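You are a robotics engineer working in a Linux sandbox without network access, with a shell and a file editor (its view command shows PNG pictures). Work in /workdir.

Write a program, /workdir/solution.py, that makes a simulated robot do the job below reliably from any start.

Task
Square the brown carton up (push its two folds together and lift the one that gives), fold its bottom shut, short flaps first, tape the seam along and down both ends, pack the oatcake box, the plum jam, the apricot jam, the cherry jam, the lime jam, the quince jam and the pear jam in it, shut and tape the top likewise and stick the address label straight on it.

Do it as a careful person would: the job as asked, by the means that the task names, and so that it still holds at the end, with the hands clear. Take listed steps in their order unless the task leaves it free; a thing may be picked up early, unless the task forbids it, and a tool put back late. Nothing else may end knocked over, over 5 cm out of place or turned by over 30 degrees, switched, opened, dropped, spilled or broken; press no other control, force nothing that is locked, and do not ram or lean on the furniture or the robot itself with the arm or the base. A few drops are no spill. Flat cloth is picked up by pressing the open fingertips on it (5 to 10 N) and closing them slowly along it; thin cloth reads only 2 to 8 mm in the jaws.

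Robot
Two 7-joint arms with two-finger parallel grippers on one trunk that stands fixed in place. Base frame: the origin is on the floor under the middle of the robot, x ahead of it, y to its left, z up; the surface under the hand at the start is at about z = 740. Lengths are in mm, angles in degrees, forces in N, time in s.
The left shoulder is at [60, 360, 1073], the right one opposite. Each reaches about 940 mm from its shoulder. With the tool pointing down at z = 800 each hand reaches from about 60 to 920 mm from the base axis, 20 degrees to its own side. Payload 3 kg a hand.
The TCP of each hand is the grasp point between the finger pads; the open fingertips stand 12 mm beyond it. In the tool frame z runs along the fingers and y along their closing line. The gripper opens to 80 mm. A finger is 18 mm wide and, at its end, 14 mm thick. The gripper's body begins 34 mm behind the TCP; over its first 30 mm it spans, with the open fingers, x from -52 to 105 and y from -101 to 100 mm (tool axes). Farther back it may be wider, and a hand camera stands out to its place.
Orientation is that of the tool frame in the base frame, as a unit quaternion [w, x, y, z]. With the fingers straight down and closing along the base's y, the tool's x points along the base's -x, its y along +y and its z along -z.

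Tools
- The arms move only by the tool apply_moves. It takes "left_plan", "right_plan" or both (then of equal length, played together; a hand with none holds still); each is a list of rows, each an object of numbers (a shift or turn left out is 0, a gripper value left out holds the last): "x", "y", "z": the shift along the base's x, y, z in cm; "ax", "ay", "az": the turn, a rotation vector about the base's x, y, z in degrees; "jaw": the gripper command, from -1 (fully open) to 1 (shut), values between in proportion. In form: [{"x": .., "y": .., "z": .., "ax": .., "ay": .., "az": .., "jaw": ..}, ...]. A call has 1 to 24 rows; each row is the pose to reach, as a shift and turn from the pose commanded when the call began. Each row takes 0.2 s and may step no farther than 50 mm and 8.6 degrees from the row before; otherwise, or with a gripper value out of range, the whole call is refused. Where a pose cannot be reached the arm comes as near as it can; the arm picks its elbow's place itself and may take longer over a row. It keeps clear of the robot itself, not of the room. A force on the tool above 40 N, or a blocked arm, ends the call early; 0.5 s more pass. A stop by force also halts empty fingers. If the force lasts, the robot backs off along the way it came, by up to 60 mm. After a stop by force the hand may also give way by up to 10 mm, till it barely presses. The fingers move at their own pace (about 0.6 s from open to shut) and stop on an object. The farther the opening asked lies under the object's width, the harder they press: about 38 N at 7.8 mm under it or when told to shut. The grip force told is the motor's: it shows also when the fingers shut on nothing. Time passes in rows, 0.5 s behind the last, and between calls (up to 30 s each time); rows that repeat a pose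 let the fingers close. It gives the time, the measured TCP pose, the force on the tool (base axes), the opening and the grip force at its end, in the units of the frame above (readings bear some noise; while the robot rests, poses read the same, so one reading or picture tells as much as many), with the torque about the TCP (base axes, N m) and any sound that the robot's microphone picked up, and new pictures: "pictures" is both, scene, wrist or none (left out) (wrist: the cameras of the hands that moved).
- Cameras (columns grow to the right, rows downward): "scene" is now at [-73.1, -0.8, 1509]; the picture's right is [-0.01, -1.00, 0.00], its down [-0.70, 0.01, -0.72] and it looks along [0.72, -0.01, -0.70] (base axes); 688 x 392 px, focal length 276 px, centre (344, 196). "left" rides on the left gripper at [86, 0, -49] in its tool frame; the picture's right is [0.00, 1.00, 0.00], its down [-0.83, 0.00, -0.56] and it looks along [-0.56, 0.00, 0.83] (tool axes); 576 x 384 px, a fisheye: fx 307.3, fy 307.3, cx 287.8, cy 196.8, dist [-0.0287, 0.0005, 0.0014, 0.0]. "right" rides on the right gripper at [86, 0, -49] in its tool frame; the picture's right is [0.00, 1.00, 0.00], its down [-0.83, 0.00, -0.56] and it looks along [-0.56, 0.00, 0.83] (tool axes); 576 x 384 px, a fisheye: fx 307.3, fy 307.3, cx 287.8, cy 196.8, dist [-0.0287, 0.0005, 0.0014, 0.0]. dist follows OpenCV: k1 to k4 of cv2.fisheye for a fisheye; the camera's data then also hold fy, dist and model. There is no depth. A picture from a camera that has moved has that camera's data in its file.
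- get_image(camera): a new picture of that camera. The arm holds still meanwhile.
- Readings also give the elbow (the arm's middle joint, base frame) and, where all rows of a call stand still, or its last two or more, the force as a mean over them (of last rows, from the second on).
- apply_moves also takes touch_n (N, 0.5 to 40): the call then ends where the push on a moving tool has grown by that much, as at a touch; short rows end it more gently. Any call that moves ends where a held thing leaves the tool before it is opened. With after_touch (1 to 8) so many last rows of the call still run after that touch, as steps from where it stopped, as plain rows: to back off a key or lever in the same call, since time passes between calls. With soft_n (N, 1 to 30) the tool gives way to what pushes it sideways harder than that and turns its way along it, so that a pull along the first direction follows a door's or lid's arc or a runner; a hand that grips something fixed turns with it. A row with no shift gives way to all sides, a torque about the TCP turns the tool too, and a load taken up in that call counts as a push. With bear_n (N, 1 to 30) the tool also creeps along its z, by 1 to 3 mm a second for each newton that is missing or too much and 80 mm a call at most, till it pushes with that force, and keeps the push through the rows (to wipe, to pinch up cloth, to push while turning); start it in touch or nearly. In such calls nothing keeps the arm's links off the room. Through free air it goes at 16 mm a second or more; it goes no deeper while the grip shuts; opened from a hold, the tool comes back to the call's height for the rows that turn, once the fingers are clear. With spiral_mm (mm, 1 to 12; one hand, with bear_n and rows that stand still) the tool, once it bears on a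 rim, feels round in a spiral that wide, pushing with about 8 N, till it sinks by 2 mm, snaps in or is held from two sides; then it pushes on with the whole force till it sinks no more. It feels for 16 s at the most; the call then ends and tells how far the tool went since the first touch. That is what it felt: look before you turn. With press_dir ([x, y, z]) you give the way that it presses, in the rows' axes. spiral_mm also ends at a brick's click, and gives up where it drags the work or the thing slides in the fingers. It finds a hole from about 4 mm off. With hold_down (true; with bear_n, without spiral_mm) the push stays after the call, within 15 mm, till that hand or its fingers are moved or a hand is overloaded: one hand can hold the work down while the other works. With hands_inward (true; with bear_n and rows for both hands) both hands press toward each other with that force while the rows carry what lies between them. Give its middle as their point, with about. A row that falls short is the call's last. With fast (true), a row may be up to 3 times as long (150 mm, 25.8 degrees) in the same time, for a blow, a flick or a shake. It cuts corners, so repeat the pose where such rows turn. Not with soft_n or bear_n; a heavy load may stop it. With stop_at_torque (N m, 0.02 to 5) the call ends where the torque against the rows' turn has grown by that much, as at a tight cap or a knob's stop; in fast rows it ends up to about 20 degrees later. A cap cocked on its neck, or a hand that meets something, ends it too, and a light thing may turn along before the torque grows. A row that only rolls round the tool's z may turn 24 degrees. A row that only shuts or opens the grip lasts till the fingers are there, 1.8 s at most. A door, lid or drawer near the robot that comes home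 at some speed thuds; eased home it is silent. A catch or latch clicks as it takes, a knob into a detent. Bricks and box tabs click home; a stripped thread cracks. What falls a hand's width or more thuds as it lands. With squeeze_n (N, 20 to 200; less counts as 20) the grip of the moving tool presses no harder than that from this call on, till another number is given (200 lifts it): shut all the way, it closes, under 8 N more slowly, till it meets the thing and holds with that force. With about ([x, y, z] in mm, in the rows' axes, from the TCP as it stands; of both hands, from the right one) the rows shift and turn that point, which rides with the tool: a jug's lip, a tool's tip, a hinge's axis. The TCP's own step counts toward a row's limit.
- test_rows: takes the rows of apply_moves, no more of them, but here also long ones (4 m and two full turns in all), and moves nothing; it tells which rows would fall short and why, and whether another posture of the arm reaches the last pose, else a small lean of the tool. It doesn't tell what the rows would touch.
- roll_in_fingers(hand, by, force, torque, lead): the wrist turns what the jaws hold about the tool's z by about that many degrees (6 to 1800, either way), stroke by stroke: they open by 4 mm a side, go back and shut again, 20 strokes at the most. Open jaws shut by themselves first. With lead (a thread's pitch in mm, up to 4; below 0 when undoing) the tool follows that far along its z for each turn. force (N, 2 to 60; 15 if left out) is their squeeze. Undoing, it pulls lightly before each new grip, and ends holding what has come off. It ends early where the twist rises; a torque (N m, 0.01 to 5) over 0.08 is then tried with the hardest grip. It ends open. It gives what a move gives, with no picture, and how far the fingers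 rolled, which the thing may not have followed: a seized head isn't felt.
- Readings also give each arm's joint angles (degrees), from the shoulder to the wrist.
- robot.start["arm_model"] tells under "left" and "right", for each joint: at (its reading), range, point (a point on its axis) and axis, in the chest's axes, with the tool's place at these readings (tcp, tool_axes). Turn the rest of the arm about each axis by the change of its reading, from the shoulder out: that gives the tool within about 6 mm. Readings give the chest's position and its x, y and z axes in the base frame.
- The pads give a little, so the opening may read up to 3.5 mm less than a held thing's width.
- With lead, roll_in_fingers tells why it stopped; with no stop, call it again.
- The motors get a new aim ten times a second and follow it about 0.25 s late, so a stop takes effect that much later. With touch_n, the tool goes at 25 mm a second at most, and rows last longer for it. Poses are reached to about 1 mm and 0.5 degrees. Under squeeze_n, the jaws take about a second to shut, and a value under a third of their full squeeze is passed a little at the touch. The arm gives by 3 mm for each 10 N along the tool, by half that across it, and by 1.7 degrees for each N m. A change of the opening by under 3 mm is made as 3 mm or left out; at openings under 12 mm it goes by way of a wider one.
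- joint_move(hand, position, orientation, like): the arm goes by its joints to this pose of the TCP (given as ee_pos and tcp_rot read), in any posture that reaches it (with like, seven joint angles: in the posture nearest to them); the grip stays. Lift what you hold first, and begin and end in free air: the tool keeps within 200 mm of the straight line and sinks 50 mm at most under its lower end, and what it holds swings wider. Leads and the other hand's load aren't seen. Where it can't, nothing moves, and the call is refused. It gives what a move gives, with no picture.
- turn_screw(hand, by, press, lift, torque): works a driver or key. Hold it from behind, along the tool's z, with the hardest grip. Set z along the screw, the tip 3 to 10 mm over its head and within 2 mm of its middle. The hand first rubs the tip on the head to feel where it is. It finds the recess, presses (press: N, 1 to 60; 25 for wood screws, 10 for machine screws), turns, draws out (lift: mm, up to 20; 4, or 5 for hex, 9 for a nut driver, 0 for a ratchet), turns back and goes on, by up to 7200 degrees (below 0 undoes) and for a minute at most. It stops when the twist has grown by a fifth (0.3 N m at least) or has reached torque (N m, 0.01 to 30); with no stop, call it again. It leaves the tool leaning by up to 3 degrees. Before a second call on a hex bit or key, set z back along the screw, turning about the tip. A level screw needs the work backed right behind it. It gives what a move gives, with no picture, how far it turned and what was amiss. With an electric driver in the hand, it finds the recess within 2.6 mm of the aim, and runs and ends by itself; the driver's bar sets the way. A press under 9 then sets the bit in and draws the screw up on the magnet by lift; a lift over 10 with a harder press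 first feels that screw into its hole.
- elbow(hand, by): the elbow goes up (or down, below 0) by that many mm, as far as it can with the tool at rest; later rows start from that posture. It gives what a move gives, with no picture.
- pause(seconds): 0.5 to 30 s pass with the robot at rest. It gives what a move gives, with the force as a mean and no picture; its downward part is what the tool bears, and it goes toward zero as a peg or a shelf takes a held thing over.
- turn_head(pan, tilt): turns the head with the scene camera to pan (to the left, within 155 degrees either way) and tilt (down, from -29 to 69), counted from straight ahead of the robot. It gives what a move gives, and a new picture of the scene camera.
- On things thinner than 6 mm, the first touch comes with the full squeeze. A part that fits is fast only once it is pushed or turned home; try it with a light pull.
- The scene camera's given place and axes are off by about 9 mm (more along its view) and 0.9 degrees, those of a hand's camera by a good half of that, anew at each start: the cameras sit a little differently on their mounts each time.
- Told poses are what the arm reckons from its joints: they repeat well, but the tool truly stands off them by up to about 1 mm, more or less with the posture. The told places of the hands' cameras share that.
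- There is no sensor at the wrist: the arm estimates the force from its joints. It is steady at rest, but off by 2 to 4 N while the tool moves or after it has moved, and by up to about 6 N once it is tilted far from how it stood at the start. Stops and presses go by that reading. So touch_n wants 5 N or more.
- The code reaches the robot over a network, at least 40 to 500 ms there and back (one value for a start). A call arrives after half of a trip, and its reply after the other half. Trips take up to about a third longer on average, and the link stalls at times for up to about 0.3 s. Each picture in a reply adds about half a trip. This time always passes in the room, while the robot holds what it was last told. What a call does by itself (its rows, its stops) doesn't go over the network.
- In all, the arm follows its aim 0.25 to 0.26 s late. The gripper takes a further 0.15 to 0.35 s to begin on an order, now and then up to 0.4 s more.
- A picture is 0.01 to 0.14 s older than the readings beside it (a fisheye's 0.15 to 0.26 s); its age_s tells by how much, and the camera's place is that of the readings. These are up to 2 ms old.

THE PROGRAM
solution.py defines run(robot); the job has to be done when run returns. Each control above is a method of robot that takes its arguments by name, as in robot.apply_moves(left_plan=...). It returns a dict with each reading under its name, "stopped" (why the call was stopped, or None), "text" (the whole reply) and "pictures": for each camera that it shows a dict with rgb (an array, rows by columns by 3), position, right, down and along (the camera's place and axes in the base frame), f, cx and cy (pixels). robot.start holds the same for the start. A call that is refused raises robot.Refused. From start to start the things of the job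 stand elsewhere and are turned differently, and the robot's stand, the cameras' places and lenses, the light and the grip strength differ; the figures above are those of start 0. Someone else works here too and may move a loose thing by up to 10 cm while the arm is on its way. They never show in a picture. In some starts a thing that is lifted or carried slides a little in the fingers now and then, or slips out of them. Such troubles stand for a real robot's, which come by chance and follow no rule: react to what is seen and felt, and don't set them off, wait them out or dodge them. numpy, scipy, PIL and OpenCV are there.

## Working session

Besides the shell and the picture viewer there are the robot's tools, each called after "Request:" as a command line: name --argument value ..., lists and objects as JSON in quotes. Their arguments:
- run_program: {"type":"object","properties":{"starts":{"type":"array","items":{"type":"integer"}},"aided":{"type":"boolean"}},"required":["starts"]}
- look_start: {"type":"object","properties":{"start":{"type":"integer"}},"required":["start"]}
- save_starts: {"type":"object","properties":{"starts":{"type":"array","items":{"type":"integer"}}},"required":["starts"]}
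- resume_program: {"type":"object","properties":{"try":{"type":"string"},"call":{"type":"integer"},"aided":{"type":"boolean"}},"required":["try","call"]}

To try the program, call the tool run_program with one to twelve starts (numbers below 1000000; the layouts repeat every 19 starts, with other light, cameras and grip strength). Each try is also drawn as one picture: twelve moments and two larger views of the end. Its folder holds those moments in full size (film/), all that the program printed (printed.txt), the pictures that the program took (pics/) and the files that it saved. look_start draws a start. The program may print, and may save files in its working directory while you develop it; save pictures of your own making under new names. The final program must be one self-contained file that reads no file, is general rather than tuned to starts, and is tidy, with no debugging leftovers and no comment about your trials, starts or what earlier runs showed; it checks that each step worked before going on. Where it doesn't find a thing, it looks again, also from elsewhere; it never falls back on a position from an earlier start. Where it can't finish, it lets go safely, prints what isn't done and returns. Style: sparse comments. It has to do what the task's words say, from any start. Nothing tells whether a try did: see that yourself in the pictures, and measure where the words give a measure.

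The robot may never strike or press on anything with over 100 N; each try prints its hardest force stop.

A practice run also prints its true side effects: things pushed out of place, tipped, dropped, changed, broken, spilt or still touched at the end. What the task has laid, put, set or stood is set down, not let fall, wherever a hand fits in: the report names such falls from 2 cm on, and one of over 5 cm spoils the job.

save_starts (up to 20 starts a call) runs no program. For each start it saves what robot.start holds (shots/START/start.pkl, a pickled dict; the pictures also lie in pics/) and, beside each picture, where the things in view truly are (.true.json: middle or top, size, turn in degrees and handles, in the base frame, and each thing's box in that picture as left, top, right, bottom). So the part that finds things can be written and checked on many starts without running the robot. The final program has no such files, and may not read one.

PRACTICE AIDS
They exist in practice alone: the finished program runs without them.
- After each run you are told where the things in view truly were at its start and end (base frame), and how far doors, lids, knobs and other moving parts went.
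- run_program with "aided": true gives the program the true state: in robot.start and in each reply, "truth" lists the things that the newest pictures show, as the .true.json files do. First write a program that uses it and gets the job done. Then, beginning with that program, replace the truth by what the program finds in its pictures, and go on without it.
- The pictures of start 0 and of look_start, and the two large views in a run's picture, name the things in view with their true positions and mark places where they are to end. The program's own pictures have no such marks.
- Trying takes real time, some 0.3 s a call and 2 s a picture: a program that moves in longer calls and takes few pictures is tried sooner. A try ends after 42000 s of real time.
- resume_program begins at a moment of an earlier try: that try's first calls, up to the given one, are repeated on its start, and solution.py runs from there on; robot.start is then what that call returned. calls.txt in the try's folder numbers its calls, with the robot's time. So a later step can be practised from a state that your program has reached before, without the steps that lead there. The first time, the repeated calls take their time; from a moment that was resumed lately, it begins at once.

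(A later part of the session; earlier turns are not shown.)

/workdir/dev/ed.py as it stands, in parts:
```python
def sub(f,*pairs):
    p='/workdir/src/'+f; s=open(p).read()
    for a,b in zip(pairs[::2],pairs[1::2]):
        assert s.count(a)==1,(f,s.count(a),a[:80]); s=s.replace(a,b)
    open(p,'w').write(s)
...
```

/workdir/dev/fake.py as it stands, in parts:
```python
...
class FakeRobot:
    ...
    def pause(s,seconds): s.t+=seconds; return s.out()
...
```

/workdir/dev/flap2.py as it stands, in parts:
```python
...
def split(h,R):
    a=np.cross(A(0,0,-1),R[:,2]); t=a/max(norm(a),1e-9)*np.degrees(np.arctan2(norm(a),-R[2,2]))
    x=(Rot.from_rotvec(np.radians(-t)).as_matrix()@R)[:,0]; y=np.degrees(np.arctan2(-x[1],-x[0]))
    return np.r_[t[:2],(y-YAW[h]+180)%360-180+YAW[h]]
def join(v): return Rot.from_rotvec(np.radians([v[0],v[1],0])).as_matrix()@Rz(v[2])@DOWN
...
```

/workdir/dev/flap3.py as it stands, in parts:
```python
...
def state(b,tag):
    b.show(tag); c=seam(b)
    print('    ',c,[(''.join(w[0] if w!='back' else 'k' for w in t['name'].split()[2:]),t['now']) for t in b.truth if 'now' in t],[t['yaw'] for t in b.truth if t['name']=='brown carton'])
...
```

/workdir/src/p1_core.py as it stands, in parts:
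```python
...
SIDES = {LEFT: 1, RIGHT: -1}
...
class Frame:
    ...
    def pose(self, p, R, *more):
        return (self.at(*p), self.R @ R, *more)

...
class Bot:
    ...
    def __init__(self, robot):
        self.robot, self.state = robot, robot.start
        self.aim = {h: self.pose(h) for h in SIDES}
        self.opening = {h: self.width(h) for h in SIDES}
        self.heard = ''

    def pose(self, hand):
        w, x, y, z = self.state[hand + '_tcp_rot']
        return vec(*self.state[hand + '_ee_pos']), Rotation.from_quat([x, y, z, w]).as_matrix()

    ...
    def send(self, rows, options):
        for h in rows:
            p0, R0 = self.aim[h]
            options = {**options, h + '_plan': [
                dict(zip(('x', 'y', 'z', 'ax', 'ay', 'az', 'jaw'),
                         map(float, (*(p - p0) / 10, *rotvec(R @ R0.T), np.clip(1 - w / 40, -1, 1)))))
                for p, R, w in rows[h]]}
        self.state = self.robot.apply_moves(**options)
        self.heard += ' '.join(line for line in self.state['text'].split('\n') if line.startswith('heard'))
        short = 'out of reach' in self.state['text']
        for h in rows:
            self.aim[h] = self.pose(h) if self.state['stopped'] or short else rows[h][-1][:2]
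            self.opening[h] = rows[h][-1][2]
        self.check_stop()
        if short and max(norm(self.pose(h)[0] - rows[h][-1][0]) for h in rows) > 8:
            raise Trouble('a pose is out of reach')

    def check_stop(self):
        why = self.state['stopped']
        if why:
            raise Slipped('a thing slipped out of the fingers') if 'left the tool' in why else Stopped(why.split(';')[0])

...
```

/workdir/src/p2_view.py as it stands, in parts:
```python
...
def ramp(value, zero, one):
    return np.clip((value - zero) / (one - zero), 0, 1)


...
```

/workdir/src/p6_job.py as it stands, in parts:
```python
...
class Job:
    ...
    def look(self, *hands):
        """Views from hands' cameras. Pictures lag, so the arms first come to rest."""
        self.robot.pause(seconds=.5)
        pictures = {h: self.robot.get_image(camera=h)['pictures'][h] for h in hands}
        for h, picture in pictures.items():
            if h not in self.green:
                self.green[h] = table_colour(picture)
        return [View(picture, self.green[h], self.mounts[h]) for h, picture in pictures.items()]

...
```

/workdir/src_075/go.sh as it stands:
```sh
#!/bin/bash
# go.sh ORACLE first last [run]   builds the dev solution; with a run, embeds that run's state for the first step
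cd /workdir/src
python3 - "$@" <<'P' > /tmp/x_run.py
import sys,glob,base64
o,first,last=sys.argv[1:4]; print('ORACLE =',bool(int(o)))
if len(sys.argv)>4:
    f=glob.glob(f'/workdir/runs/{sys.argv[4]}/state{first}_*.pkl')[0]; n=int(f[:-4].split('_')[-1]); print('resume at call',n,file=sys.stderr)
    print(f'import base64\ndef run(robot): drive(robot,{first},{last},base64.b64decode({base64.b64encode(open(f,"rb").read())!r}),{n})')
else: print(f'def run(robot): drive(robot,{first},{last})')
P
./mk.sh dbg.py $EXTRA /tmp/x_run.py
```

```bash
cd /workdir/src; cat p4_moves.py; diff ../src_075/p4_moves.py p4_moves.py
```

```text
# ---------------------------------------------------------------- manoeuvres, in the carton's frame
# Its seam runs along y. A manoeuvre gives one hand's legs, each a list of waypoints.

LONG, SHORT, FLAP = 87, 122, 85              # hinges from the middle; a flap's length
RIM, HIGH_RIM = TABLE + 99, TABLE + 183      # the short flaps' hinges: top up, bottom up
LONG_RIM, LID = 4, 6                         # the long flaps' hinges and their top, over that


def lengthwise(side, lean):
    return Rx(-side * lean) @ DOWN


def crosswise(side, lean):
    return Rx(-side * lean) @ Rz(-side * 90) @ DOWN


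def level(side, roll, dip):
    return Ry(-roll) @ tool((0, -side * cos(dip), -sin(dip)), (0, 0, 1))


def by_point(place, R, point, *opening):
    """The waypoint that brings a point of the tool to a place."""
    return (vec(*place) - R @ point, R, *opening)


def offset(waypoint, *shift):
    return (waypoint[0] + shift, *waypoint[1:])


def on_flap(hinge, way, angle, reach, R, opening, finger=0):
    """A fingertip behind a flap that has folded by an angle toward a way."""
    along, behind = way * sin(angle) + UP * cos(angle), UP * sin(angle) - way * cos(angle)
    lead = np.clip(-8 * behind @ R, -1, 1)
    point = vec(9 * lead[0], finger * (opening / 2 + 7) + 7 * lead[1], 12)
    return by_point(hinge + along * reach + 2 * behind, R, point, opening)


def opening_legs(side, first, slide, sunk=10):
    """Pushes the two folds together and lifts the right one, from the angle at which the walls stand.
    On the way the hands slide the carton by (x, y, yaw)."""
    def left(angle, push):
        lean = np.interp(angle, (16, 30, 50, 80), (-8, 10, 10, 33))
        depth = np.interp(lean, (-8, 10), (6, 0))
        y = 205 - 110 * (1 - cos(angle)) + 3 * sin(angle) - push
        return by_point((0, y, TABLE + 1 + 18 * sin(max(lean, 10)) + depth * .8), crosswise(1, lean), (-9, 0, 12 - depth), 48)

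    def right(angle, push):
        lean = np.interp(angle, (40, 88), (0, -40))
        depth = np.interp(angle, (0, 40, 50, 88), (7, 4, 8, 10))
        y = -35 - 110 * (1 - cos(angle)) - 170 * cos(angle) - 4 * sin(angle) + push
        z = TABLE + np.interp(angle, (0, 5, 40, 50), (11, 5, -1, 3)) + 170 * sin(angle)
        return by_point((0, y, z), crosswise(-1, lean), (-9.5, 0, 12 - depth), 48)

    def at(angle, push=None):
        push = np.interp(angle, (8, 16, 40, 50), (14, 9, 5, 2)) if push is None else push
        return offset((left if side > 0 else right)(angle, push), 0, 25 * (1 - cos(first)), 0)

    def slid(waypoints, share=1):
        return [Frame(*vec(*slide) * share).pose(*w) for w in waypoints]

    def beyond(angle, y, z):
        return offset(top[-1], 0, 170 * (cos(102) - cos(angle)) + y, 170 * (sin(angle) - sin(102)) + z)

    beside = at(first, -14)
    top = [offset(at(88), 0, y * (side < 0), z * (side < 0)) for y, z in ((12, 0), (26, -2))]
    lift = [slid([at(a)], ramp(a, 30, 88))[0] for a in (5, 8, 12, 16, 22, 30, 40, 50, 60, 70, 80, 88) if a > first]
    if side > 0:
        clear = [offset(top[-1], 0, y, z) for y, z in ((45, 4), (90, 60), (90, 150))]
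        rest = clear, clear[-1:], clear[-1:], clear[-1:]
    else:
        rest = (top[-1:], [beyond(a, 0, -sunk - 8 * ramp(a, 102, 120)) for a in range(105, 121, 5)],
                [beyond(a, 0, -sunk - 8) for a in range(125, 141, 5)],
                [beyond(a, -14, 4) for a in range(130, 94, -5)] + [beyond(95, -74, 64)])
    return ([offset(beside, 0, 0, 110), offset(beside, 0, 0, 50)], [offset(beside, 0, 0, 20), beside, at(first)],
            lift + slid(top), *map(slid, rest))


def clasp(side, frame, z, roll, dip, half=115):
    """A hand's fingertips on the carton's end wall."""
    edge = 9 * np.sign(dip)
    return frame.pose(*by_point(vec(0, side * half, z) + Ry(-roll) @ vec(0, 0, edge), level(side, roll, dip), (edge, 0, 12), 72))


def tumbling_legs(side, start, goal, low, high, rolls, dips, carry):
    """Clasps the carton by its ends, turns it about its length and sets it down at the goal."""
    def at(share, z, half=115):
        frame = Frame(*(start.origin + (goal.origin - start.origin) * share)[:2], start.yaw + (goal.yaw - start.yaw) * share)
        return clasp(side, frame, z, np.interp(share, (0, 1), rolls), np.interp(share, np.linspace(0, 1, len(dips)), dips), half)

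    return ([at(0, low + 150, 155), at(0, low + 80, 152)], [at(0, low + 20, 150), at(0, low, 140)],
            [at(0, low, 128), at(0, low, 118)],
            [at(share, carry) for share in np.linspace(0, 1, 13)] + [at(1, high + 8)], [at(1, high), at(1, high, 132)],
            [at(1, high + 20, 150), at(1, high + 150, 158)])


def crease_short_legs(side, rim, first):
    """Folds a short flap in and past level, from the angle at which it stands."""
    R, hinge, way = lengthwise(side, 12), vec(10, side * SHORT, rim), vec(0, -side, 0)
    fold = [on_flap(hinge, way, a, np.interp(a, (0, 45, 90, 135), (58, 52, 36, 28)), R, 80, -side) for a in range(0, 106, 7)]
    lead = [offset(fold[0], 0, side * (FLAP * sin(-a) + min(5, -a / 4)), FLAP * (cos(a) - 1)) for a in np.arange(first, 0, 8)]
    start = (lead + fold)[0]
    return ([offset(start, 0, side * 30, 130), offset(start, 0, side * 15, 0)], lead + fold,
            fold[-2:-9:-2] + [offset(fold[-8], 0, side * 40, 110)])


def tuck_legs(side, rim):
    """One finger keeps a short flap down while the other draws a long flap over it."""
    end = -side

    def at(y, z, roll, opening):
        R = level(side, end * roll, 20)
        point = (-9, -end * np.sign(R[0, 1]) * (opening / 2 + 14), 12)
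        return by_point((end * 29, side * y, rim + z + 3 * ramp(roll, 15, 45)), R, point, opening)

    def astride(angle):
        reach, roll = 58 - .22 * angle, angle
        for _ in range(4):
            out = 2 + 11.5 * abs(sin(angle - roll))
            d = vec(LONG - 29 - reach * sin(angle) + out * cos(angle), 8 + reach * cos(angle) + out * sin(angle))
            span = np.sqrt(d @ d - 11.5 ** 2)
            roll = bearing(d) - bearing((span, 11.5))
        return at(95, -11, roll, span - 14)

    pinch = [at(95, -11, roll, 80) for roll in (18, 22, 26, 30, 34)]
    for angle in (0, 5, 10, 15, 20, 25, 30, 35, 40, 46, 52, 58, 64, 70, 76):
        pinch += [(*pinch[-1][:2], astride(angle)[2]), astride(angle)]
    ease = [offset(w, 0, 0, 1.5 * i) for i, w in enumerate(pinch[-6:-19:-2], 1)]
    return ([at(165, 170, 15, 80), at(160, 32, 15, 80)],
            [at(140, 32, 15, 80), at(97, 30, 15, 80), at(96, 0, 15, 80), at(95, -11, 15, 80)], pinch, ease,
            [offset(ease[-1], 0, 0, 17), offset(ease[-1], 0, side * 45, 22)], [offset(ease[-1], 0, side * 70, 120)])


def crease_long_legs(side, rim):
    end = -side
    R, hinge = crosswise(side, 28), vec(end * LONG, side * 6, rim + LONG_RIM)
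    fold = [on_flap(hinge, vec(-end, 0, 0), a, 62, R, 50, -end * np.sign(R[0, 1])) for a in range(5, 91, 5)]
    return ([offset(fold[0], 0, side * 90, 80), offset(fold[0], end * 4, side * 20, 45), offset(fold[0], end * 4, 0, 0)],
            fold, [offset(fold[-1], end * 8, 0, 22), offset(fold[-1], end * 28, 0, 50)],
            [offset(fold[-1], end * 30, side * 20, 80), offset(fold[-1], end * 30, side * 150, 130)])


def hold_legs(side, rim):
    """Both fingers of one hand press the long flaps shut. Then it lets the tape gun pass,
    and steadies the carton on the taped end."""
    top = rim + LID

    def at(angle):
        x, z = LONG - 67 * sin(angle) + 2 * cos(angle), 67 * cos(angle) + 2 * sin(angle)
        return by_point((0, side * 70, rim + LONG_RIM + z), crosswise(side, 28), (9, 0, 12), min(80, 2 * x))

    shut, R = [at(a) for a in range(45, 91, 5)], crosswise(side, 2)
    stay, over = by_point((0, -side * 45, top), R, (9, 0, 12)), (vec(-35, side * 45, top + 290), R)
    aside = (vec(-45, side * 410, top + 300), R)
    return ([offset(shut[0], 0, 0, 60), offset(shut[0], 0, 0, 8)], shut + [offset(shut[-1], 0, 0, -d) for d in (2, 4)],
            [offset(shut[-1], 0, 0, 8)],
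            [(*offset(shut[-1], 0, side * 30, 48)[:2], 80), (vec(-15, side * 270, top + 150), crosswise(side, 20)), aside],
            [over, offset(stay, 0, 0, 200)], [offset(stay, 0, 0, 20)], [offset(stay, 0, 0, -4)],
            [offset(stay, 0, 0, 120), over], [offset(aside, 0, side * 30, 20)])


def spread_short_legs(side):
    R, hinge = crosswise(side, 8), vec(0, side * SHORT, RIM + 2)
    fold = [on_flap(hinge, vec(0, side, 0), a, np.interp(a, (0, 30, 90), (68, 66, 62)), R, 60) for a in np.linspace(0, 115, 18)]
    return ([offset(fold[0], 0, -side * 12, 110), offset(fold[0], 0, -side * 12, 0)], fold,
            fold[15:6:-2] + [offset(fold[7], 0, 0, 90)])


def spread_long_legs(side):
    R, hinge = crosswise(side, 28), vec(side * LONG, side * 6, RIM + 6)
    fold = [on_flap(hinge, vec(side, 0, 0), a, 68, R, 30, side * np.sign(R[0, 1])) for a in range(0, 46, 5)]
    return ([offset(fold[0], -side * 10, side * 120, 110), offset(fold[0], -side * 10, side * 30, 80),
             offset(fold[0], -side * 10, 0, 0)], fold,
            fold[6::-3] + [offset(fold[0], 0, side * 30, 80), offset(fold[0], 0, side * 160, 130)])


LABEL_HOLD = tool((1, 0, -1), (0, 1, 0))


def peeling_legs():
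    """In the label's frame: scoops up its free end and, once the fingers have shut, peels it off its stand."""
    legs = [(-95, 90), (-85, 30)], [(-85, 8), (-55, 6), (-46, 12), (-40, 20)], [(-50, 30)], [(-80, 150)]
    return [[(vec(x, 0, LABEL_TOP + z), LABEL_HOLD) for x, z in leg] for leg in legs]


def labelling_legs(side):
    """Sets the hanging label's edge on the far flap, lays it down and draws the opened fingers off."""
    legs = [(3, 150), (3, 110)], [(3, 92), (10, 80), (26, 55), (38, 32), (42, 21)], [(72, 21)], [(102, 90)]
    return [[(vec(44, y, RIM + LID + z), Rz(-90) @ LABEL_HOLD) for y, z in leg] for leg in legs]


ROLLER = vec(183, -31, 0)
GUN_UPRIGHT = tool((1, 0, 0), (0, 0, 1)) @ DOWN.T
GUN_HOLD = Ry(7) @ DOWN
GUN_HANGS = vec(570, -20, 1220), GUN_UPRIGHT @ GUN_HOLD


def trimming_legs(side):
    """The tape gun sags in the fingers as it is lifted. The other hand pushes its head back till it hangs plumb."""
    legs = [(140, 190), (140, 30)], [(40, 30)], [(64, 30), (64, 220)]
    return [[(GUN_HANGS[0] + (x, side * y, -135), level(side, 0, 12), 0) for x, y in leg] for leg in legs]


def taping_legs(side, top, first=8, short=0):
    """Rolls tape up the right wall, along the seam and down the left wall, and cuts it.
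    The gun leans along each push, since the fingers bear little twist."""
    def at(y, z, lean):
        G = Rx(lean) @ GUN_UPRIGHT
        return vec(0, y, top + z) + G @ (vec(short, 0, 0) - ROLLER), G @ GUN_HOLD

    legs = ([(-165, 100, 8), (-165, 70, 18)], [(-165, -55, first)], [(-142, -55, first), (-130, -55, first)],
            [(-130, -30, first), (-130, -6, first), (-134, 4, 20), (-134, 11, 14), (-128, 15, 8), (-114, 15, 8), (-108, 12, 8)],
            [(-22, 12, 8)], [(30, 12.3, -20), (116, 12.3, -35), (118, 11.5, -66)],
            [(y, z, -66) for y, z in ((124, 11), (129, 11), (136, 9), (141, 3), (142, -8), (137, -11), (131, -17))],
            [(129, -24, -66), (129, -57, -66)],
            [(130, -57, -36), (170, -57, -45)], [(170, 100, -30), (-120, 120, -10)])
    return [[at(*w) for w in leg] for leg in legs]


38c38
< def opening_legs(side, first, slide):
---
> def opening_legs(side, first, slide, sunk=10):
49c49
<         depth = np.interp(angle, (0, 40, 50, 88), (7, 4, 8, 16))
---
>         depth = np.interp(angle, (0, 40, 50, 88), (7, 4, 8, 10))
65c65
<     top = [offset(at(88), 0, y * (side < 0), z * (side < 0)) for y, z in ((12, -1), (26, -4))]
---
>     top = [offset(at(88), 0, y * (side < 0), z * (side < 0)) for y, z in ((12, 0), (26, -2))]
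71,73c71,73
<         rest = ([offset(top[-1], 0, 0, -10)], [beyond(a, 0, -12) for a in range(105, 121, 5)],
<                 [beyond(a, 0, -12) for a in range(125, 141, 5)],
<                 [beyond(a, -12, 8) for a in range(130, 94, -5)] + [beyond(95, -72, 68)])
---
>         rest = (top[-1:], [beyond(a, 0, -sunk - 8 * ramp(a, 102, 120)) for a in range(105, 121, 5)],
>                 [beyond(a, 0, -sunk - 8) for a in range(125, 141, 5)],
>                 [beyond(a, -14, 4) for a in range(130, 94, -5)] + [beyond(95, -74, 64)])
90c90,91
<     return ([at(0, low + 150, 155), at(0, low + 20, 150), at(0, low, 140)], [at(0, low, 128), at(0, low, 118)],
---
>     return ([at(0, low + 150, 155), at(0, low + 80, 152)], [at(0, low + 20, 150), at(0, low, 140)],
>             [at(0, low, 128), at(0, low, 118)],
112c113
<         return by_point((end * 29, side * y, rim + z), R, point, opening)
---
>         return by_point((end * 29, side * y, rim + z + 3 * ramp(roll, 15, 45)), R, point, opening)
124c125
<     for angle in (0, 5, 10, 15, 20, 25, 30, 35, 40, 46, 52, 58, 64):
---
>     for angle in (0, 5, 10, 15, 20, 25, 30, 35, 40, 46, 52, 58, 64, 70, 76):
126c127
<     ease = [offset(w, 0, 0, 1.5 * i) for i, w in enumerate(pinch[-2:-15:-2], 1)]
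---
>     ease = [offset(w, 0, 0, 1.5 * i) for i, w in enumerate(pinch[-6:-19:-2], 1)]
128c129
<             [at(140, 32, 15, 80), at(97, 30, 15, 80), at(96, 0, 15, 80), at(95, -11, 15, 80)], pinch + ease,
---
>             [at(140, 32, 15, 80), at(97, 30, 15, 80), at(96, 0, 15, 80), at(95, -11, 15, 80)], pinch, ease,
150,151c151,152
<     shut, R = [at(a) for a in range(45, 91, 5)], crosswise(side, 10)
<     stay, over = by_point((0, -side * 45, top), R, (9, 0, 12)), (vec(0, side * 20, top + 300), R)
---
>     shut, R = [at(a) for a in range(45, 91, 5)], crosswise(side, 2)
>     stay, over = by_point((0, -side * 45, top), R, (9, 0, 12)), (vec(-35, side * 45, top + 290), R)
156,157c157,158
<             [over, offset(stay, 0, 0, 200), offset(stay, 0, 0, 20)], [offset(stay, 0, 0, -4)],
<             [offset(stay, 0, 0, 120), over, offset(aside, 0, side * 30, 20)])
---
>             [over, offset(stay, 0, 0, 200)], [offset(stay, 0, 0, 20)], [offset(stay, 0, 0, -4)],
>             [offset(stay, 0, 0, 120), over], [offset(aside, 0, side * 30, 20)])
190c191
< ROLLER = vec(183, -31, TABLE + 29)
---
> ROLLER = vec(183, -31, 0)
191a193,194
> GUN_HOLD = Ry(7) @ DOWN
> GUN_HANGS = vec(570, -20, 1220), GUN_UPRIGHT @ GUN_HOLD
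194c197,203
< def taping_legs(side, grasp, top, first=8, short=0):
---
> def trimming_legs(side):
>     """The tape gun sags in the fingers as it is lifted. The other hand pushes its head back till it hangs plumb."""
>     legs = [(140, 190), (140, 30)], [(40, 30)], [(64, 30), (64, 220)]
>     return [[(GUN_HANGS[0] + (x, side * y, -135), level(side, 0, 12), 0) for x, y in leg] for leg in legs]
> 
> 
> def taping_legs(side, top, first=8, short=0):
199c208
<         return vec(0, y, top + z) + G @ (grasp[0] - ROLLER + (short, 0, 0)), G @ grasp[1]
---
>         return vec(0, y, top + z) + G @ (vec(short, 0, 0) - ROLLER), G @ GUN_HOLD
201c210
<     legs = ([(-165, 70, 18), (-165, -55, first)], [(-142, -55, first), (-130, -55, first)],
---
>     legs = ([(-165, 100, 8), (-165, 70, 18)], [(-165, -55, first)], [(-142, -55, first), (-130, -55, first)],
204c213,214
<             [(124 + 11 * sin(a), 11.5 * cos(a), -66) for a in (0, 20, 45, 70, 90)] + [(129, -6, -66), (129, -57, -66)],
---
>             [(y, z, -66) for y, z in ((124, 11), (129, 11), (136, 9), (141, 3), (142, -8), (137, -11), (131, -17))],
>             [(129, -24, -66), (129, -57, -66)],
```

```bash
cd /workdir/dev; python3 lg.py 089_start39 'CARTON' | cut -c1-200; python3 lg.py 089_start46 'CARTON' | cut -c1-200 | head -9; for r in 089_start46 089_start40 084_start21 084_start23; do echo $r; python3 - $r <<'E'
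import json,sys
k=0
for r in map(json.loads,open(f'/workdir/runs/{sys.argv[1]}/log.jsonl')):
    if r['call']=='apply_moves' and 'run_tape' in r.get('where','') and 'bottom' in r['tag'] and 'get_ready' not in r['where'] and 'travel' not in r['where']:
        k+=1
        if k<11: print(r['n'],r['where'][-30:],[round(x) for x in r['right_ee_pos']],[round(x) for x in r['right_contact_force']],round(r['right_gripper_width']),[round(x) for x in r['left_contact_force']],r['note'][:40])
E
done; ls ../runs/089_start39/film
```

```text
105 CARTON lying 2 guess (673.2, -85.8, 0.7) [85] got (672.6, -87.3, 0.2) [82] 0.67 true (673.0, -87.0, 0.5) [81] [80.9]
128 CARTON bottom 2 guess (622.0, -29.2, -10.2) [0, 0, 0, 0] got (621.6, -29.1, -9.7) [0, -2, -2, 0] 0.74 true (622.5, -30.0, -9.7) [0, 0, 0, 0] [89.6]
136 CARTON bottom 2 guess (621.6, -29.1, -9.7) [50, 50, -2, 0] got (622.1, -28.4, -9.7) [50, 50, 0, 0] 0.73 true (622.5, -30.0, -9.7) [50, 52, 0, 0] [89.5]
150 CARTON bottom 2 guess (622.1, -28.4, -9.7) [85, 85, 33, 33] got (623.1, -29.4, -14.0) [84, 84, 28, 30] 0.77 true (623.5, -29.0, -14.0) [85, 85, 28, 28] [90.0]
159 CARTON bottom 2 guess (623.1, -29.4, -14.0) [87, 87, 44, 44] got (623.5, -29.5, -14.6) [84, 87, 46, 46] 0.8 true (623.5, -30.0, -14.5) [87, 87, 45, 45] [89.9]
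173 CARTON bottom 2 guess (622.0, -29.2, -10.2) [87, 87, 44, 44] got (621.5, -29.5, -9.6) [85, 87, 44, 46] 0.8 true (622.0, -29.0, -9.9) [87, 87, 44, 44] [89.9]
106 CARTON lying 2 guess (653.3, -25.5, 0.9) [85] got (651.5, -32.3, 1.9) [84] 0.68 true (652.0, -32.0, 0.9) [81] [80.6]
130 CARTON bottom 2 guess (616.8, -26.1, -10.2) [0, 0, 0, 0] got (616.0, -28.7, -9.6) [0, 0, 0, 0] 0.76 true (617.0, -27.0, -9.9) [0, 0, 0, 0] [89.5]
138 CARTON bottom 2 guess (616.0, -28.7, -9.6) [50, 50, 0, 0] got (616.4, -28.8, -9.1) [46, 46, 0, 0] 0.75 true (616.5, -27.0, -9.7) [50, 50, 0, 0] [88.7]
152 CARTON bottom 2 guess (616.4, -28.8, -9.1) [85, 85, 33, 33] got (618.6, -27.1, -14.0) [82, 80, 24, 22] 0.76 true (618.0, -26.5, -13.8) [84, 84, 23, 22] [90.0]
166 CARTON bottom 2 guess (618.6, -27.1, -14.0) [85, 85, 33, 33] got (618.8, -28.0, -13.6) [85, 85, 33, 36] 0.78 true (620.0, -26.0, -13.8) [86, 86, 34, 34] [89.9]
175 CARTON bottom 2 guess (618.8, -28.0, -13.6) [87, 87, 44, 44] got (618.7, -26.7, -14.0) [85, 84, 46, 46] 0.78 true (619.0, -26.0, -14.3) [87, 87, 45, 45] [89.9]
189 CARTON bottom 2 guess (616.8, -26.1, -10.2) [87, 87, 44, 44] got (616.8, -26.5, -9.5) [86, 86, 44, 44] 0.8 true (617.0, -26.0, -10.4) [87, 87, 44, 44] [89.9]
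243 CARTON bottom 2 guess (616.8, -26.5, -9.5) [90, 90, 90, 90] got (617.0, -28.2, -9.8) [70, 92, 90, 90] 0.72 true (617.5, -27.0, -10.2) [90, 90, 90, 90] [89.9]
262 CARTON top 2 guess (616.8, -26.1, -10.2) [0, 0, 0, 0] got (617.9, -26.3, -9.7) [0, 0, 0, 0] 0.73 true (617.0, -25.5, -10.4) [0, 0, 0, 1] [89.9]
089_start46
211 pe:1674>run_tape:1701>play:237 [574, -274, 1163] [0, -3, -4] 22 [0, 0, 0] 
212 pe:1674>run_tape:1702>play:237 [574, -274, 1163] [1, -3, -5] 22 [-1, 0, 13] 
213 pe:1674>run_tape:1704>play:237 [567, -320, 1004] [0, -2, -4] 22 [-1, 0, 12] 
214 pe:1674>run_tape:1706>play:237 [572, -288, 1004] [-1, -9, -4] 22 [-1, 0, 12] 
215 pe:1674>run_tape:1707>play:237 [578, -256, 1087] [-1, -5, -4] 22 [0, 0, 13] heard: rip, rip
216 pe:1674>run_tape:1707>play:237 [589, -188, 1119] [0, -4, 2] 22 [0, 0, 12] heard: rip
217 8>press:285>shift:263>play:237 [589, -188, 1119] [1, -4, 3] 22 [0, 0, 12] 
218 pe:1674>run_tape:1710>play:237 [603, -104, 1119] [0, -5, 4] 22 [0, 0, 13] heard: rip, rip, rip
219 pe:1674>run_tape:1711>play:237 [603, -104, 1119] [0, -5, 4] 22 [0, 0, -1] 
220 pe:1674>run_tape:1712>play:237 [603, -103, 1119] [0, -2, 3] 22 [-1, 1, 0] 
089_start40
191 pe:1674>run_tape:1701>play:237 [572, -273, 1160] [-3, -4, -8] 22 [3, 1, 0] 
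192 pe:1674>run_tape:1702>play:237 [572, -273, 1160] [-2, -4, -7] 22 [2, 2, 15] 
193 pe:1674>run_tape:1704>play:237 [564, -318, 1000] [-2, -4, -7] 22 [3, 2, 14] 
194 pe:1674>run_tape:1706>play:237 [570, -287, 1000] [-3, -13, -6] 22 [3, 2, 14] 
195 pe:1674>run_tape:1707>play:237 [576, -254, 1084] [-4, -8, -6] 22 [2, 3, 14] heard: rip, rip
196 pe:1674>run_tape:1707>play:237 [589, -191, 1121] [-4, -15, 11] 23 [3, 3, 14] heard: rip
197 8>press:285>shift:263>play:237 [589, -190, 1121] [-4, -14, 8] 23 [3, 3, 14] 
198 8>press:285>shift:263>play:237 [589, -190, 1121] [-4, -13, 6] 23 [3, 3, 14] 
199 8>press:285>shift:263>play:237 [588, -190, 1121] [-3, -13, 3] 23 [2, 3, 14] 
200 pe:1674>run_tape:1710>play:237 [604, -108, 1120] [-7, -19, 5] 33 [4, 5, 14] 
084_start21
178 >handle:1343>grip:267>play:237 [794, -399, 847] [-1, -3, 0] 79 [1, -3, -2] 
201 pe:1608>run_tape:1635>play:237 [566, -276, 1163] [1, -1, -4] 22 [-1, -3, 0] 
202 pe:1608>run_tape:1636>play:237 [566, -276, 1163] [0, -1, -4] 22 [1, -3, 10] 
203 pe:1608>run_tape:1638>play:237 [556, -322, 1004] [1, -2, -5] 22 [0, -3, 11] 
204 pe:1608>run_tape:1640>play:237 [563, -290, 1004] [0, -9, -5] 22 [1, 1, 11] 
205 pe:1608>run_tape:1641>play:237 [570, -259, 1088] [0, -5, -5] 22 [2, 0, 10] heard: rip, rip
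206 pe:1608>run_tape:1641>play:237 [585, -191, 1120] [-1, -4, 5] 22 [2, 0, 10] heard: rip
207 pe:1608>run_tape:1644>play:237 [602, -107, 1120] [1, -4, 2] 22 [2, 0, 10] heard: rip, rip, rip
208 pe:1608>run_tape:1645>play:237 [602, -107, 1120] [1, -4, 4] 22 [-1, -1, 0] 
209 pe:1608>run_tape:1646>play:237 [602, -107, 1120] [0, -3, 3] 22 [0, -3, 0] 
084_start23
172 pe:1608>run_tape:1635>play:237 [576, -277, 1163] [-7, 1, -2] 22 [1, 1, 2] 
173 pe:1608>run_tape:1636>play:237 [576, -277, 1163] [-6, 1, 0] 22 [4, 1, 10] 
174 pe:1608>run_tape:1638>play:237 [566, -323, 1004] [-6, 2, -1] 22 [3, 2, 10] 
175 pe:1608>run_tape:1640>play:237 [574, -291, 1003] [-8, -7, -2] 22 [2, 5, 10] 
176 pe:1608>run_tape:1641>play:237 [579, -259, 1087] [-8, -2, -1] 22 [2, 4, 11] heard: rip, rip
177 pe:1608>run_tape:1641>play:237 [593, -191, 1120] [-8, -2, 6] 22 [3, 4, 10] heard: rip
178 2>press:285>shift:263>play:237 [593, -191, 1120] [-8, -2, 5] 22 [3, 5, 10] 
179 2>press:285>shift:263>play:237 [593, -191, 1120] [-7, -1, 7] 22 [3, 5, 10] 
180 pe:1608>run_tape:1644>play:237 [610, -107, 1120] [-6, 0, 8] 22 [3, 4, 9] heard: rip, rip
181 pe:1608>run_tape:1645>play:237 [610, -107, 1120] [-6, 0, 6] 22 [2, -1, 0] 
00_0s.png
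01_23s.png
02_48s.png
03_78s.png
04_106s.png
05_132s.png
06_159s.png
07_207s.png
08_264s.png
09_332s.png
10_413s.png
11_494s.png
```

```bash
cd /workdir/dev; python3 lg.py 089_start39 173 186 | cut -c1-230; python3 lg.py 089_start40 176 186 | cut -c1-230;  python3 lg.py 089_start46 193 206 | cut -c1-230; ls ../runs/089_start39 | grep -v '^p[0-9]'
```

```text
173 get_i tape:1673>inspect:1273>look:1181  
173 CARTON bottom 2 guess (622.0, -29.2, -10.2) [87, 87, 44, 44] got (621.5, -29.5, -9.6) [85, 87, 44, 46] 0.8 true (622.0, -29.0, -9.9) [87, 87, 44, 44] [89.9]
174 apply pick:1313>travel:761>play:237 l[666 217 1094]F[2 0 1]w80 r[794 -396 810]F[1 -2 -1]w56 
175 apply pick:1315>glide:772>play:237 l[666 217 1095]F[2 0 1]w80 r[794 -396 833]F[1 -1 0]w56 
176 pause take_gun:1521>pick:1316>look:1180 l[666 217 1095]F[2 0 1]w80 r[794 -396 833]F[1 -1 0]w56 
177 get_i take_gun:1521>pick:1316>look:1181  
177 refind tape gun True moved 1.0 err [ 1.7 -0.6  0.1]
178 apply pick:1323>take:1330>play:237 l[666 217 1094]F[2 1 0]w80 r[794 -395 795]F[0 -1 -1]w56 
179 apply take:1331>feel:273>play:237 l[666 217 1095]F[2 1 0]w80 r[794 -395 766]F[0 0 -2]w56 
180 apply take:1331>grip:267>play:237 l[666 217 1095]F[2 1 1]w80 r[794 -395 764]F[-1 1 -2]w22 
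181 apply take:1340>shift:263>play:237 l[666 217 1094]F[1 2 0]w80 r[794 -394 852]F[-2 0 -6]w22 
182 apply begin:1565>travel:761>play:237 l[690 193 1088]F[3 -1 1]w16 r[794 -395 852]F[1 1 -4]w22 
183 apply begin:1565>travel:761>play:237 l[710 170 1082]F[5 -2 1]w0 r[794 -395 852]F[0 1 -6]w22 
184 apply travel:759>glide:772>play:237 l[710 170 1082]F[5 -4 1]w0 r[794 -395 1112]F[1 -2 -6]w22 
185 apply get_ready:1690>travel:761>play:237 l[710 170 1082]F[7 -3 1]w0 r[674 -194 1189]F[2 -1 -5]w22 
186 apply get_ready:1690>travel:761>play:237 l[710 170 1082]F[7 -2 2]w0 r[568 -19 1216]F[2 -3 -6]w22 
176 apply pick:1323>take:1330>play:237 l[665 218 1095]F[3 2 -1]w80 r[793 -393 795]F[1 -1 -3]w56 
177 apply take:1331>feel:273>play:237 l[665 218 1095]F[3 1 -2]w80 r[793 -393 765]F[1 -2 0]w56 
178 apply take:1331>grip:267>play:237 l[665 218 1095]F[3 1 -1]w80 r[793 -394 765]F[-1 -1 0]w22 
179 apply take:1340>shift:263>play:237 l[665 218 1095]F[2 2 -2]w80 r[793 -394 853]F[-1 -2 -6]w22 
180 apply begin:1565>travel:761>play:237 l[688 193 1089]F[1 0 -1]w0 r[794 -394 853]F[-2 -1 -6]w22 
181 apply begin:1565>travel:761>play:237 l[711 170 1082]F[3 -2 -3]w0 r[794 -394 853]F[-1 -2 -5]w22 
182 apply travel:759>glide:772>play:237 l[711 170 1082]F[4 -1 -2]w0 r[793 -393 993]F[-2 -1 -6]w22 
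183 apply get_ready:1690>travel:761>play:237 l[711 170 1082]F[4 0 -2]w0 r[673 -193 1112]F[-3 -4 -5]w22 
184 apply get_ready:1690>travel:761>play:237 l[711 170 1082]F[5 0 -2]w0 r[568 -19 1216]F[-1 -4 -5]w22 
185 apply handle:1403>get_ready:1691>play:237 l[711 10 1082]F[4 -1 -4]w0 r[568 -19 1216]F[-3 -3 -6]w22 
186 apply handle:1403>get_ready:1692>play:237 l[612 10 1082]F[7 1 -4]w0 r[567 -19 1217]F[-7 -6 -3]w22 
193 apply pick:1315>glide:772>play:237 l[662 219 1095]F[-1 -1 -1]w80 r[795 -294 836]F[0 -2 0]w56 
194 pause take_gun:1521>pick:1316>look:1180 l[661 220 1095]F[-1 -1 0]w80 r[795 -294 836]F[1 -1 0]w56 
195 get_i take_gun:1521>pick:1316>look:1181  
195 refind tape gun True moved 0.3 err [1.3 0.4 0.2]
196 apply pick:1323>take:1330>play:237 l[662 219 1095]F[0 -1 -1]w80 r[795 -294 798]F[1 -1 -1]w56 
197 apply take:1331>feel:273>play:237 l[661 219 1095]F[-1 0 -1]w80 r[795 -294 769]F[0 0 1]w56 
198 apply take:1331>grip:267>play:237 l[661 220 1095]F[-1 0 -1]w80 r[795 -294 769]F[-1 1 1]w22 
199 apply take:1340>shift:263>play:237 l[662 220 1095]F[-1 -1 -1]w80 r[794 -294 856]F[1 -1 -5]w22 
200 apply begin:1565>travel:761>play:237 l[687 194 1088]F[0 1 -1]w0 r[794 -295 856]F[0 -2 -4]w22 
201 apply begin:1565>travel:761>play:237 l[710 169 1082]F[-1 1 -3]w0 r[794 -294 856]F[0 -1 -4]w22 
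202 apply travel:759>glide:772>play:237 l[710 169 1082]F[0 1 -3]w0 r[794 -294 1116]F[0 -2 -5]w22 
203 apply get_ready:1690>travel:761>play:237 l[710 169 1082]F[0 1 -2]w0 r[675 -148 1193]F[0 -3 -4]w22 
204 apply get_ready:1690>travel:761>play:237 l[710 169 1082]F[0 2 -2]w0 r[569 -19 1220]F[0 -3 -4]w22 
205 apply handle:1403>get_ready:1691>play:237 l[711 10 1081]F[0 2 -3]w0 r[570 -20 1219]F[0 -3 -4]w22 
206 apply handle:1403>get_ready:1692>play:237 l[611 10 1081]F[4 2 -4]w0 r[569 -19 1220]F[-2 -3 -2]w22 
calls.txt
film
film.png
log.jsonl
pics
printed.txt
solution.py
state1_20.pkl
state2_84.pkl
state3_105.pkl
state4_118.pkl
state5_159.pkl
```

```bash
cd /workdir/dev; for s in 39 40 41 44 45 47 46 49; do echo == $s; python3 - 089_start$s <<'E'
import json,sys
for r in map(json.loads,open(f'/workdir/runs/{sys.argv[1]}/log.jsonl')):
    if r['n']>215: break
    if r.get('note') and not r['note'].startswith('heard') and r['n']>90: print(r['n'],r['where'][-42:],[round(x) for x in r['right_ee_pos']],r['note'][:150])
E
done 2>&1 | cut -c1-260; python3 lg.py 089_start39 136 150 | cut -c1-200
```

```text
== 39
99 square:1586>open_out:1617>play:237 [674, -92, 867] stopped in row 8 (right hand): the force on the tool changed by as much as was asked; the commanded pose now lies on the row's line, as far along as t
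142 shut:1661>perform:1578>play:237 [650, -139, 949] stopped in row 16 (left hand): the held thing left the tool; the commanded pose is now the measured one
211 tape:1674>run_tape:1718>play:237 [670, 255, 1028] stopped in row 5 (right hand): the force on the tool passed its limit at 44 N (the readings are from after the stop); the commanded pose is now the me
== 40
100 square:1586>open_out:1617>play:237 [689, -71, 866] stopped in row 8 (right hand): the force on the tool changed by as much as was asked; the commanded pose now lies on the row's line, as far along as t
140 shut:1661>perform:1578>play:237 [647, -138, 950] stopped in row 16 (right hand): the held thing left the tool; the commanded pose is now the measured one
210 tape:1674>run_tape:1718>play:237 [672, 259, 1025] stopped in row 6 (right hand): the force on the tool passed its limit at 45 N (the readings are from after the stop); the commanded pose is now the me
== 41
95 square:1586>open_out:1617>play:237 [692, -62, 866] stopped in row 9 (right hand): the force on the tool changed by as much as was asked; the commanded pose now lies on the row's line, as far along as t
137 shut:1661>perform:1578>play:237 [648, -138, 948] stopped in row 18 (left hand): the held thing left the tool; the commanded pose is now the measured one
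193 tape:1674>run_tape:1718>play:237 [685, 252, 1026] stopped in row 5 (right hand): the force on the tool passed its limit at 45 N (the readings are from after the stop); the commanded pose is now the me
== 44
130 shut:1661>perform:1578>play:237 [641, -135, 951] stopped in row 13 (left hand): the held thing left the tool; the commanded pose is now the measured one
200 tape:1674>run_tape:1718>play:237 [668, 257, 1026] stopped in row 6 (right hand): the force on the tool passed its limit at 45 N (the readings are from after the stop); the commanded pose is now the me
== 45
106 square:1586>open_out:1617>play:237 [705, -71, 866] stopped in row 11 (right hand): the force on the tool changed by as much as was asked; the commanded pose now lies on the row's line, as far along as 
146 shut:1661>perform:1578>play:237 [644, -136, 948] stopped in row 18 (left hand): the held thing left the tool; the commanded pose is now the measured one
== 47
128 shut:1661>perform:1578>play:237 [644, -138, 949] stopped in row 16 (left hand): the held thing left the tool; the commanded pose is now the measured one
197 tape:1674>run_tape:1718>play:237 [668, 256, 1025] stopped in row 6 (right hand): the force on the tool passed its limit at 46 N (the readings are from after the stop); the commanded pose is now the me
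== 46
100 square:1586>open_out:1617>play:237 [654, -34, 866] stopped in row 8 (right hand): the force on the tool changed by as much as was asked; the commanded pose now lies on the row's line, as far along as t
144 shut:1661>perform:1578>play:237 [646, -138, 953] stopped in row 14 (right hand): the held thing left the tool; the commanded pose is now the measured one
== 49
110 square:1586>open_out:1617>play:237 [703, -69, 865] stopped in row 8 (right hand): the force on the tool changed by as much as was asked; the commanded pose now lies on the row's line, as far along as t
153 shut:1661>perform:1578>play:237 [706, -151, 953] stopped in row 12 (right hand): the held thing left the tool; the commanded pose is now the measured one
167 shut:1661>perform:1578>play:237 [698, -153, 949] stopped in row 15 (left hand): the held thing left the tool; the commanded pose is now the measured one
136 get_i shut:1652>inspect:1273>look:1181  
136 CARTON bottom 2 guess (621.6, -29.1, -9.7) [50, 50, -2, 0] got (622.1, -28.4, -9.7) [50, 50, 0, 0] 0.73 true (622.5, -30.0, -9.7) [50, 52, 0, 0] [89.5]
137 apply begin:1565>travel:761>play:237 l[617 185 1120]F[4 -1 1]w80 r[632 -240 1120]F[2 -2 -2]w80 
138 apply begin:1565>travel:761>play:237 l[574 156 1118]F[7 -2 1]w80 r[670 -213 1118]F[2 0 -1]w80 
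139 apply shut:1661>perform:1578>play:237 l[573 150 980]F[6 -3 2]w80 r[671 -209 980]F[2 -1 -2]w80 
140 apply shut:1661>perform:1578>play:237 l[562 85 943]F[4 -3 14]w79 r[682 -143 943]F[0 -2 11]w80 
141 apply shut:1661>perform:1578>play:237 l[592 80 959]F[0 -1 19]w50 r[655 -139 960]F[8 -3 18]w50 
142 apply shut:1661>perform:1578>play:237 l[598 80 949]F[2 -1 11]w18 r[650 -139 949]F[3 -2 6]w18 row 16 (left hand): the held thing left the tool
143 apply shut:1661>perform:1578>play:237 l[591 82 962]F[8 -3 4]w52 r[652 -139 962]F[0 -4 2]w51 
144 apply shut:1661>perform:1578>play:237 l[599 126 983]F[7 -5 2]w52 r[645 -182 982]F[1 -2 -1]w52 
145 apply shut:1661>perform:1578>play:237 l[603 151 1081]F[8 -2 1]w52 r[640 -206 1080]F[3 -1 -1]w52 
146 apply inspect:1272>travel:761>play:237 l[636 187 1094]F[3 -2 0]w80 r[594 -256 1098]F[2 0 -2]w80 
147 apply inspect:1272>travel:761>play:237 l[665 218 1105]F[1 -2 -1]w80 r[578 -274 1105]F[1 0 -2]w80 
148 pause shut:1652>inspect:1273>look:1180 l[665 218 1105]F[1 -2 -1]w80 r[578 -274 1105]F[1 0 -2]w80 
149 get_i shut:1652>inspect:1273>look:1181  
150 get_i shut:1652>inspect:1273>look:1181  
150 CARTON bottom 2 guess (622.1, -28.4, -9.7) [85, 85, 33, 33] got (623.1, -29.4, -14.0) [84, 84, 28, 30] 0.77 true (623.5, -29.0, -14.0) [85, 85, 28, 28] [90.0]
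```

```bash
cd /workdir/dev; python3 - <<'E'
import json,numpy as np
for run in '089_start39','089_start40','089_start46','089_start49','084_start21':
    o=[];p=[]
    for r in map(json.loads,open(f'/workdir/runs/{run}/log.jsonl')):
        if r['call']=='pause' and 'survey' in r['where']: o.append((r['left_ee_pos'][2],r['right_ee_pos'][2]))
        if r['call']=='pause' and 'inspect' in r['where']: p.append(round(r['left_ee_pos'][2]-r['right_ee_pos'][2],1))
    print(run,(np.array(o)-np.array([1080,1040,940,1080,1020])[:,None]).round(1).T.tolist(),p)
E
grep -h -o "the commanded pose[^\"]*" ../runs/089_start46/log.jsonl | cut -c1-200 | sort | uniq -c
```

```text
089_start39 [[-0.4, -0.3, 0.5, 0.3, 0.1], [0.0, 0.1, 0.5, 0.3, 0.2]] [-0.1, 1.0, 0.8, 0.5, 0.7, 0.9]
089_start40 [[0.2, -0.2, -0.2, 0.1, -0.2], [-0.1, -0.1, -0.3, -0.3, 0.5]] [-0.3, -0.3, 1.0, 0.8, 0.6, 0.9]
089_start46 [[0.1, -0.2, 0.0, 0.0, -0.1], [0.1, -0.3, 0.0, -0.1, 0.2]] [1.5, -0.2, -0.2, 0.7, 0.6, 0.9, 0.4, -2.9, -0.2, -0.1, -0.3, -0.1, 0.7, 0.9, 1.1, 0.9, -3.9, -0.6, 0.4]
089_start49 [[-0.1, -0.3, 0.4, -0.1, 0.3], [0.1, -0.3, 0.5, 0.3, 0.5]] [1.4, 1.3, 0.9, 1.5, 1.8, 1.6, 2.0, -3.1, -4.0, -3.9, -3.1, -0.1, 0.3, 0.5, 0.4, 0.1, 0.5, 0.2, 0.3]
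084_start21 [[0.1, -0.4, 0.1, -0.1, 0.4], [-0.3, -0.5, -0.3, 0.2, 0.2]] [-0.1, 0.3, 0.7, -0.1, -0.1, -0.9, -0.3, -0.5, -0.4, 0.2, 0.0, -0.1, 0.2, -0.4, -0.6, -0.4, -0.8]
      6 the commanded pose is now the measured one
     27 the commanded pose now lies on the row's line, as far along as the tool got
```

```bash
cd /workdir/dev; cat > e.py <<'E'
from ed import *
sub('p6_job.py','''        self.robot.pause(seconds=.5)
''','''        self.bot.rest()
''')
sub('p1_core.py','''    def check_stop(self):''','''    def rest(self):
        """Lets the arms come to rest in free air. A stop leaves their aim unsure; now it is where they stand."""
        self.state = self.robot.pause(seconds=.5)
        self.aim = {h: self.pose(h) for h in SIDES}

    def check_stop(self):''','''        self.heard = ''
''','','''        self.heard += ' '.join(line for line in self.state['text'].split('\\n') if line.startswith('heard'))
''','')
sub('p4_moves.py','rim + z + 3 * ramp(roll, 15, 45))','rim + z)')
E
grep -n "heard" ../src/p*.py ../src/dbg.py; python3 e.py; grep -n "heard" ../src/p*.py;  cd ../src; ./go.sh 0 0 99
```

```text
../src/p1_core.py:212:        self.heard = ''
../src/p1_core.py:247:        self.heard += ' '.join(line for line in self.state['text'].split('\n') if line.startswith('heard'))
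```

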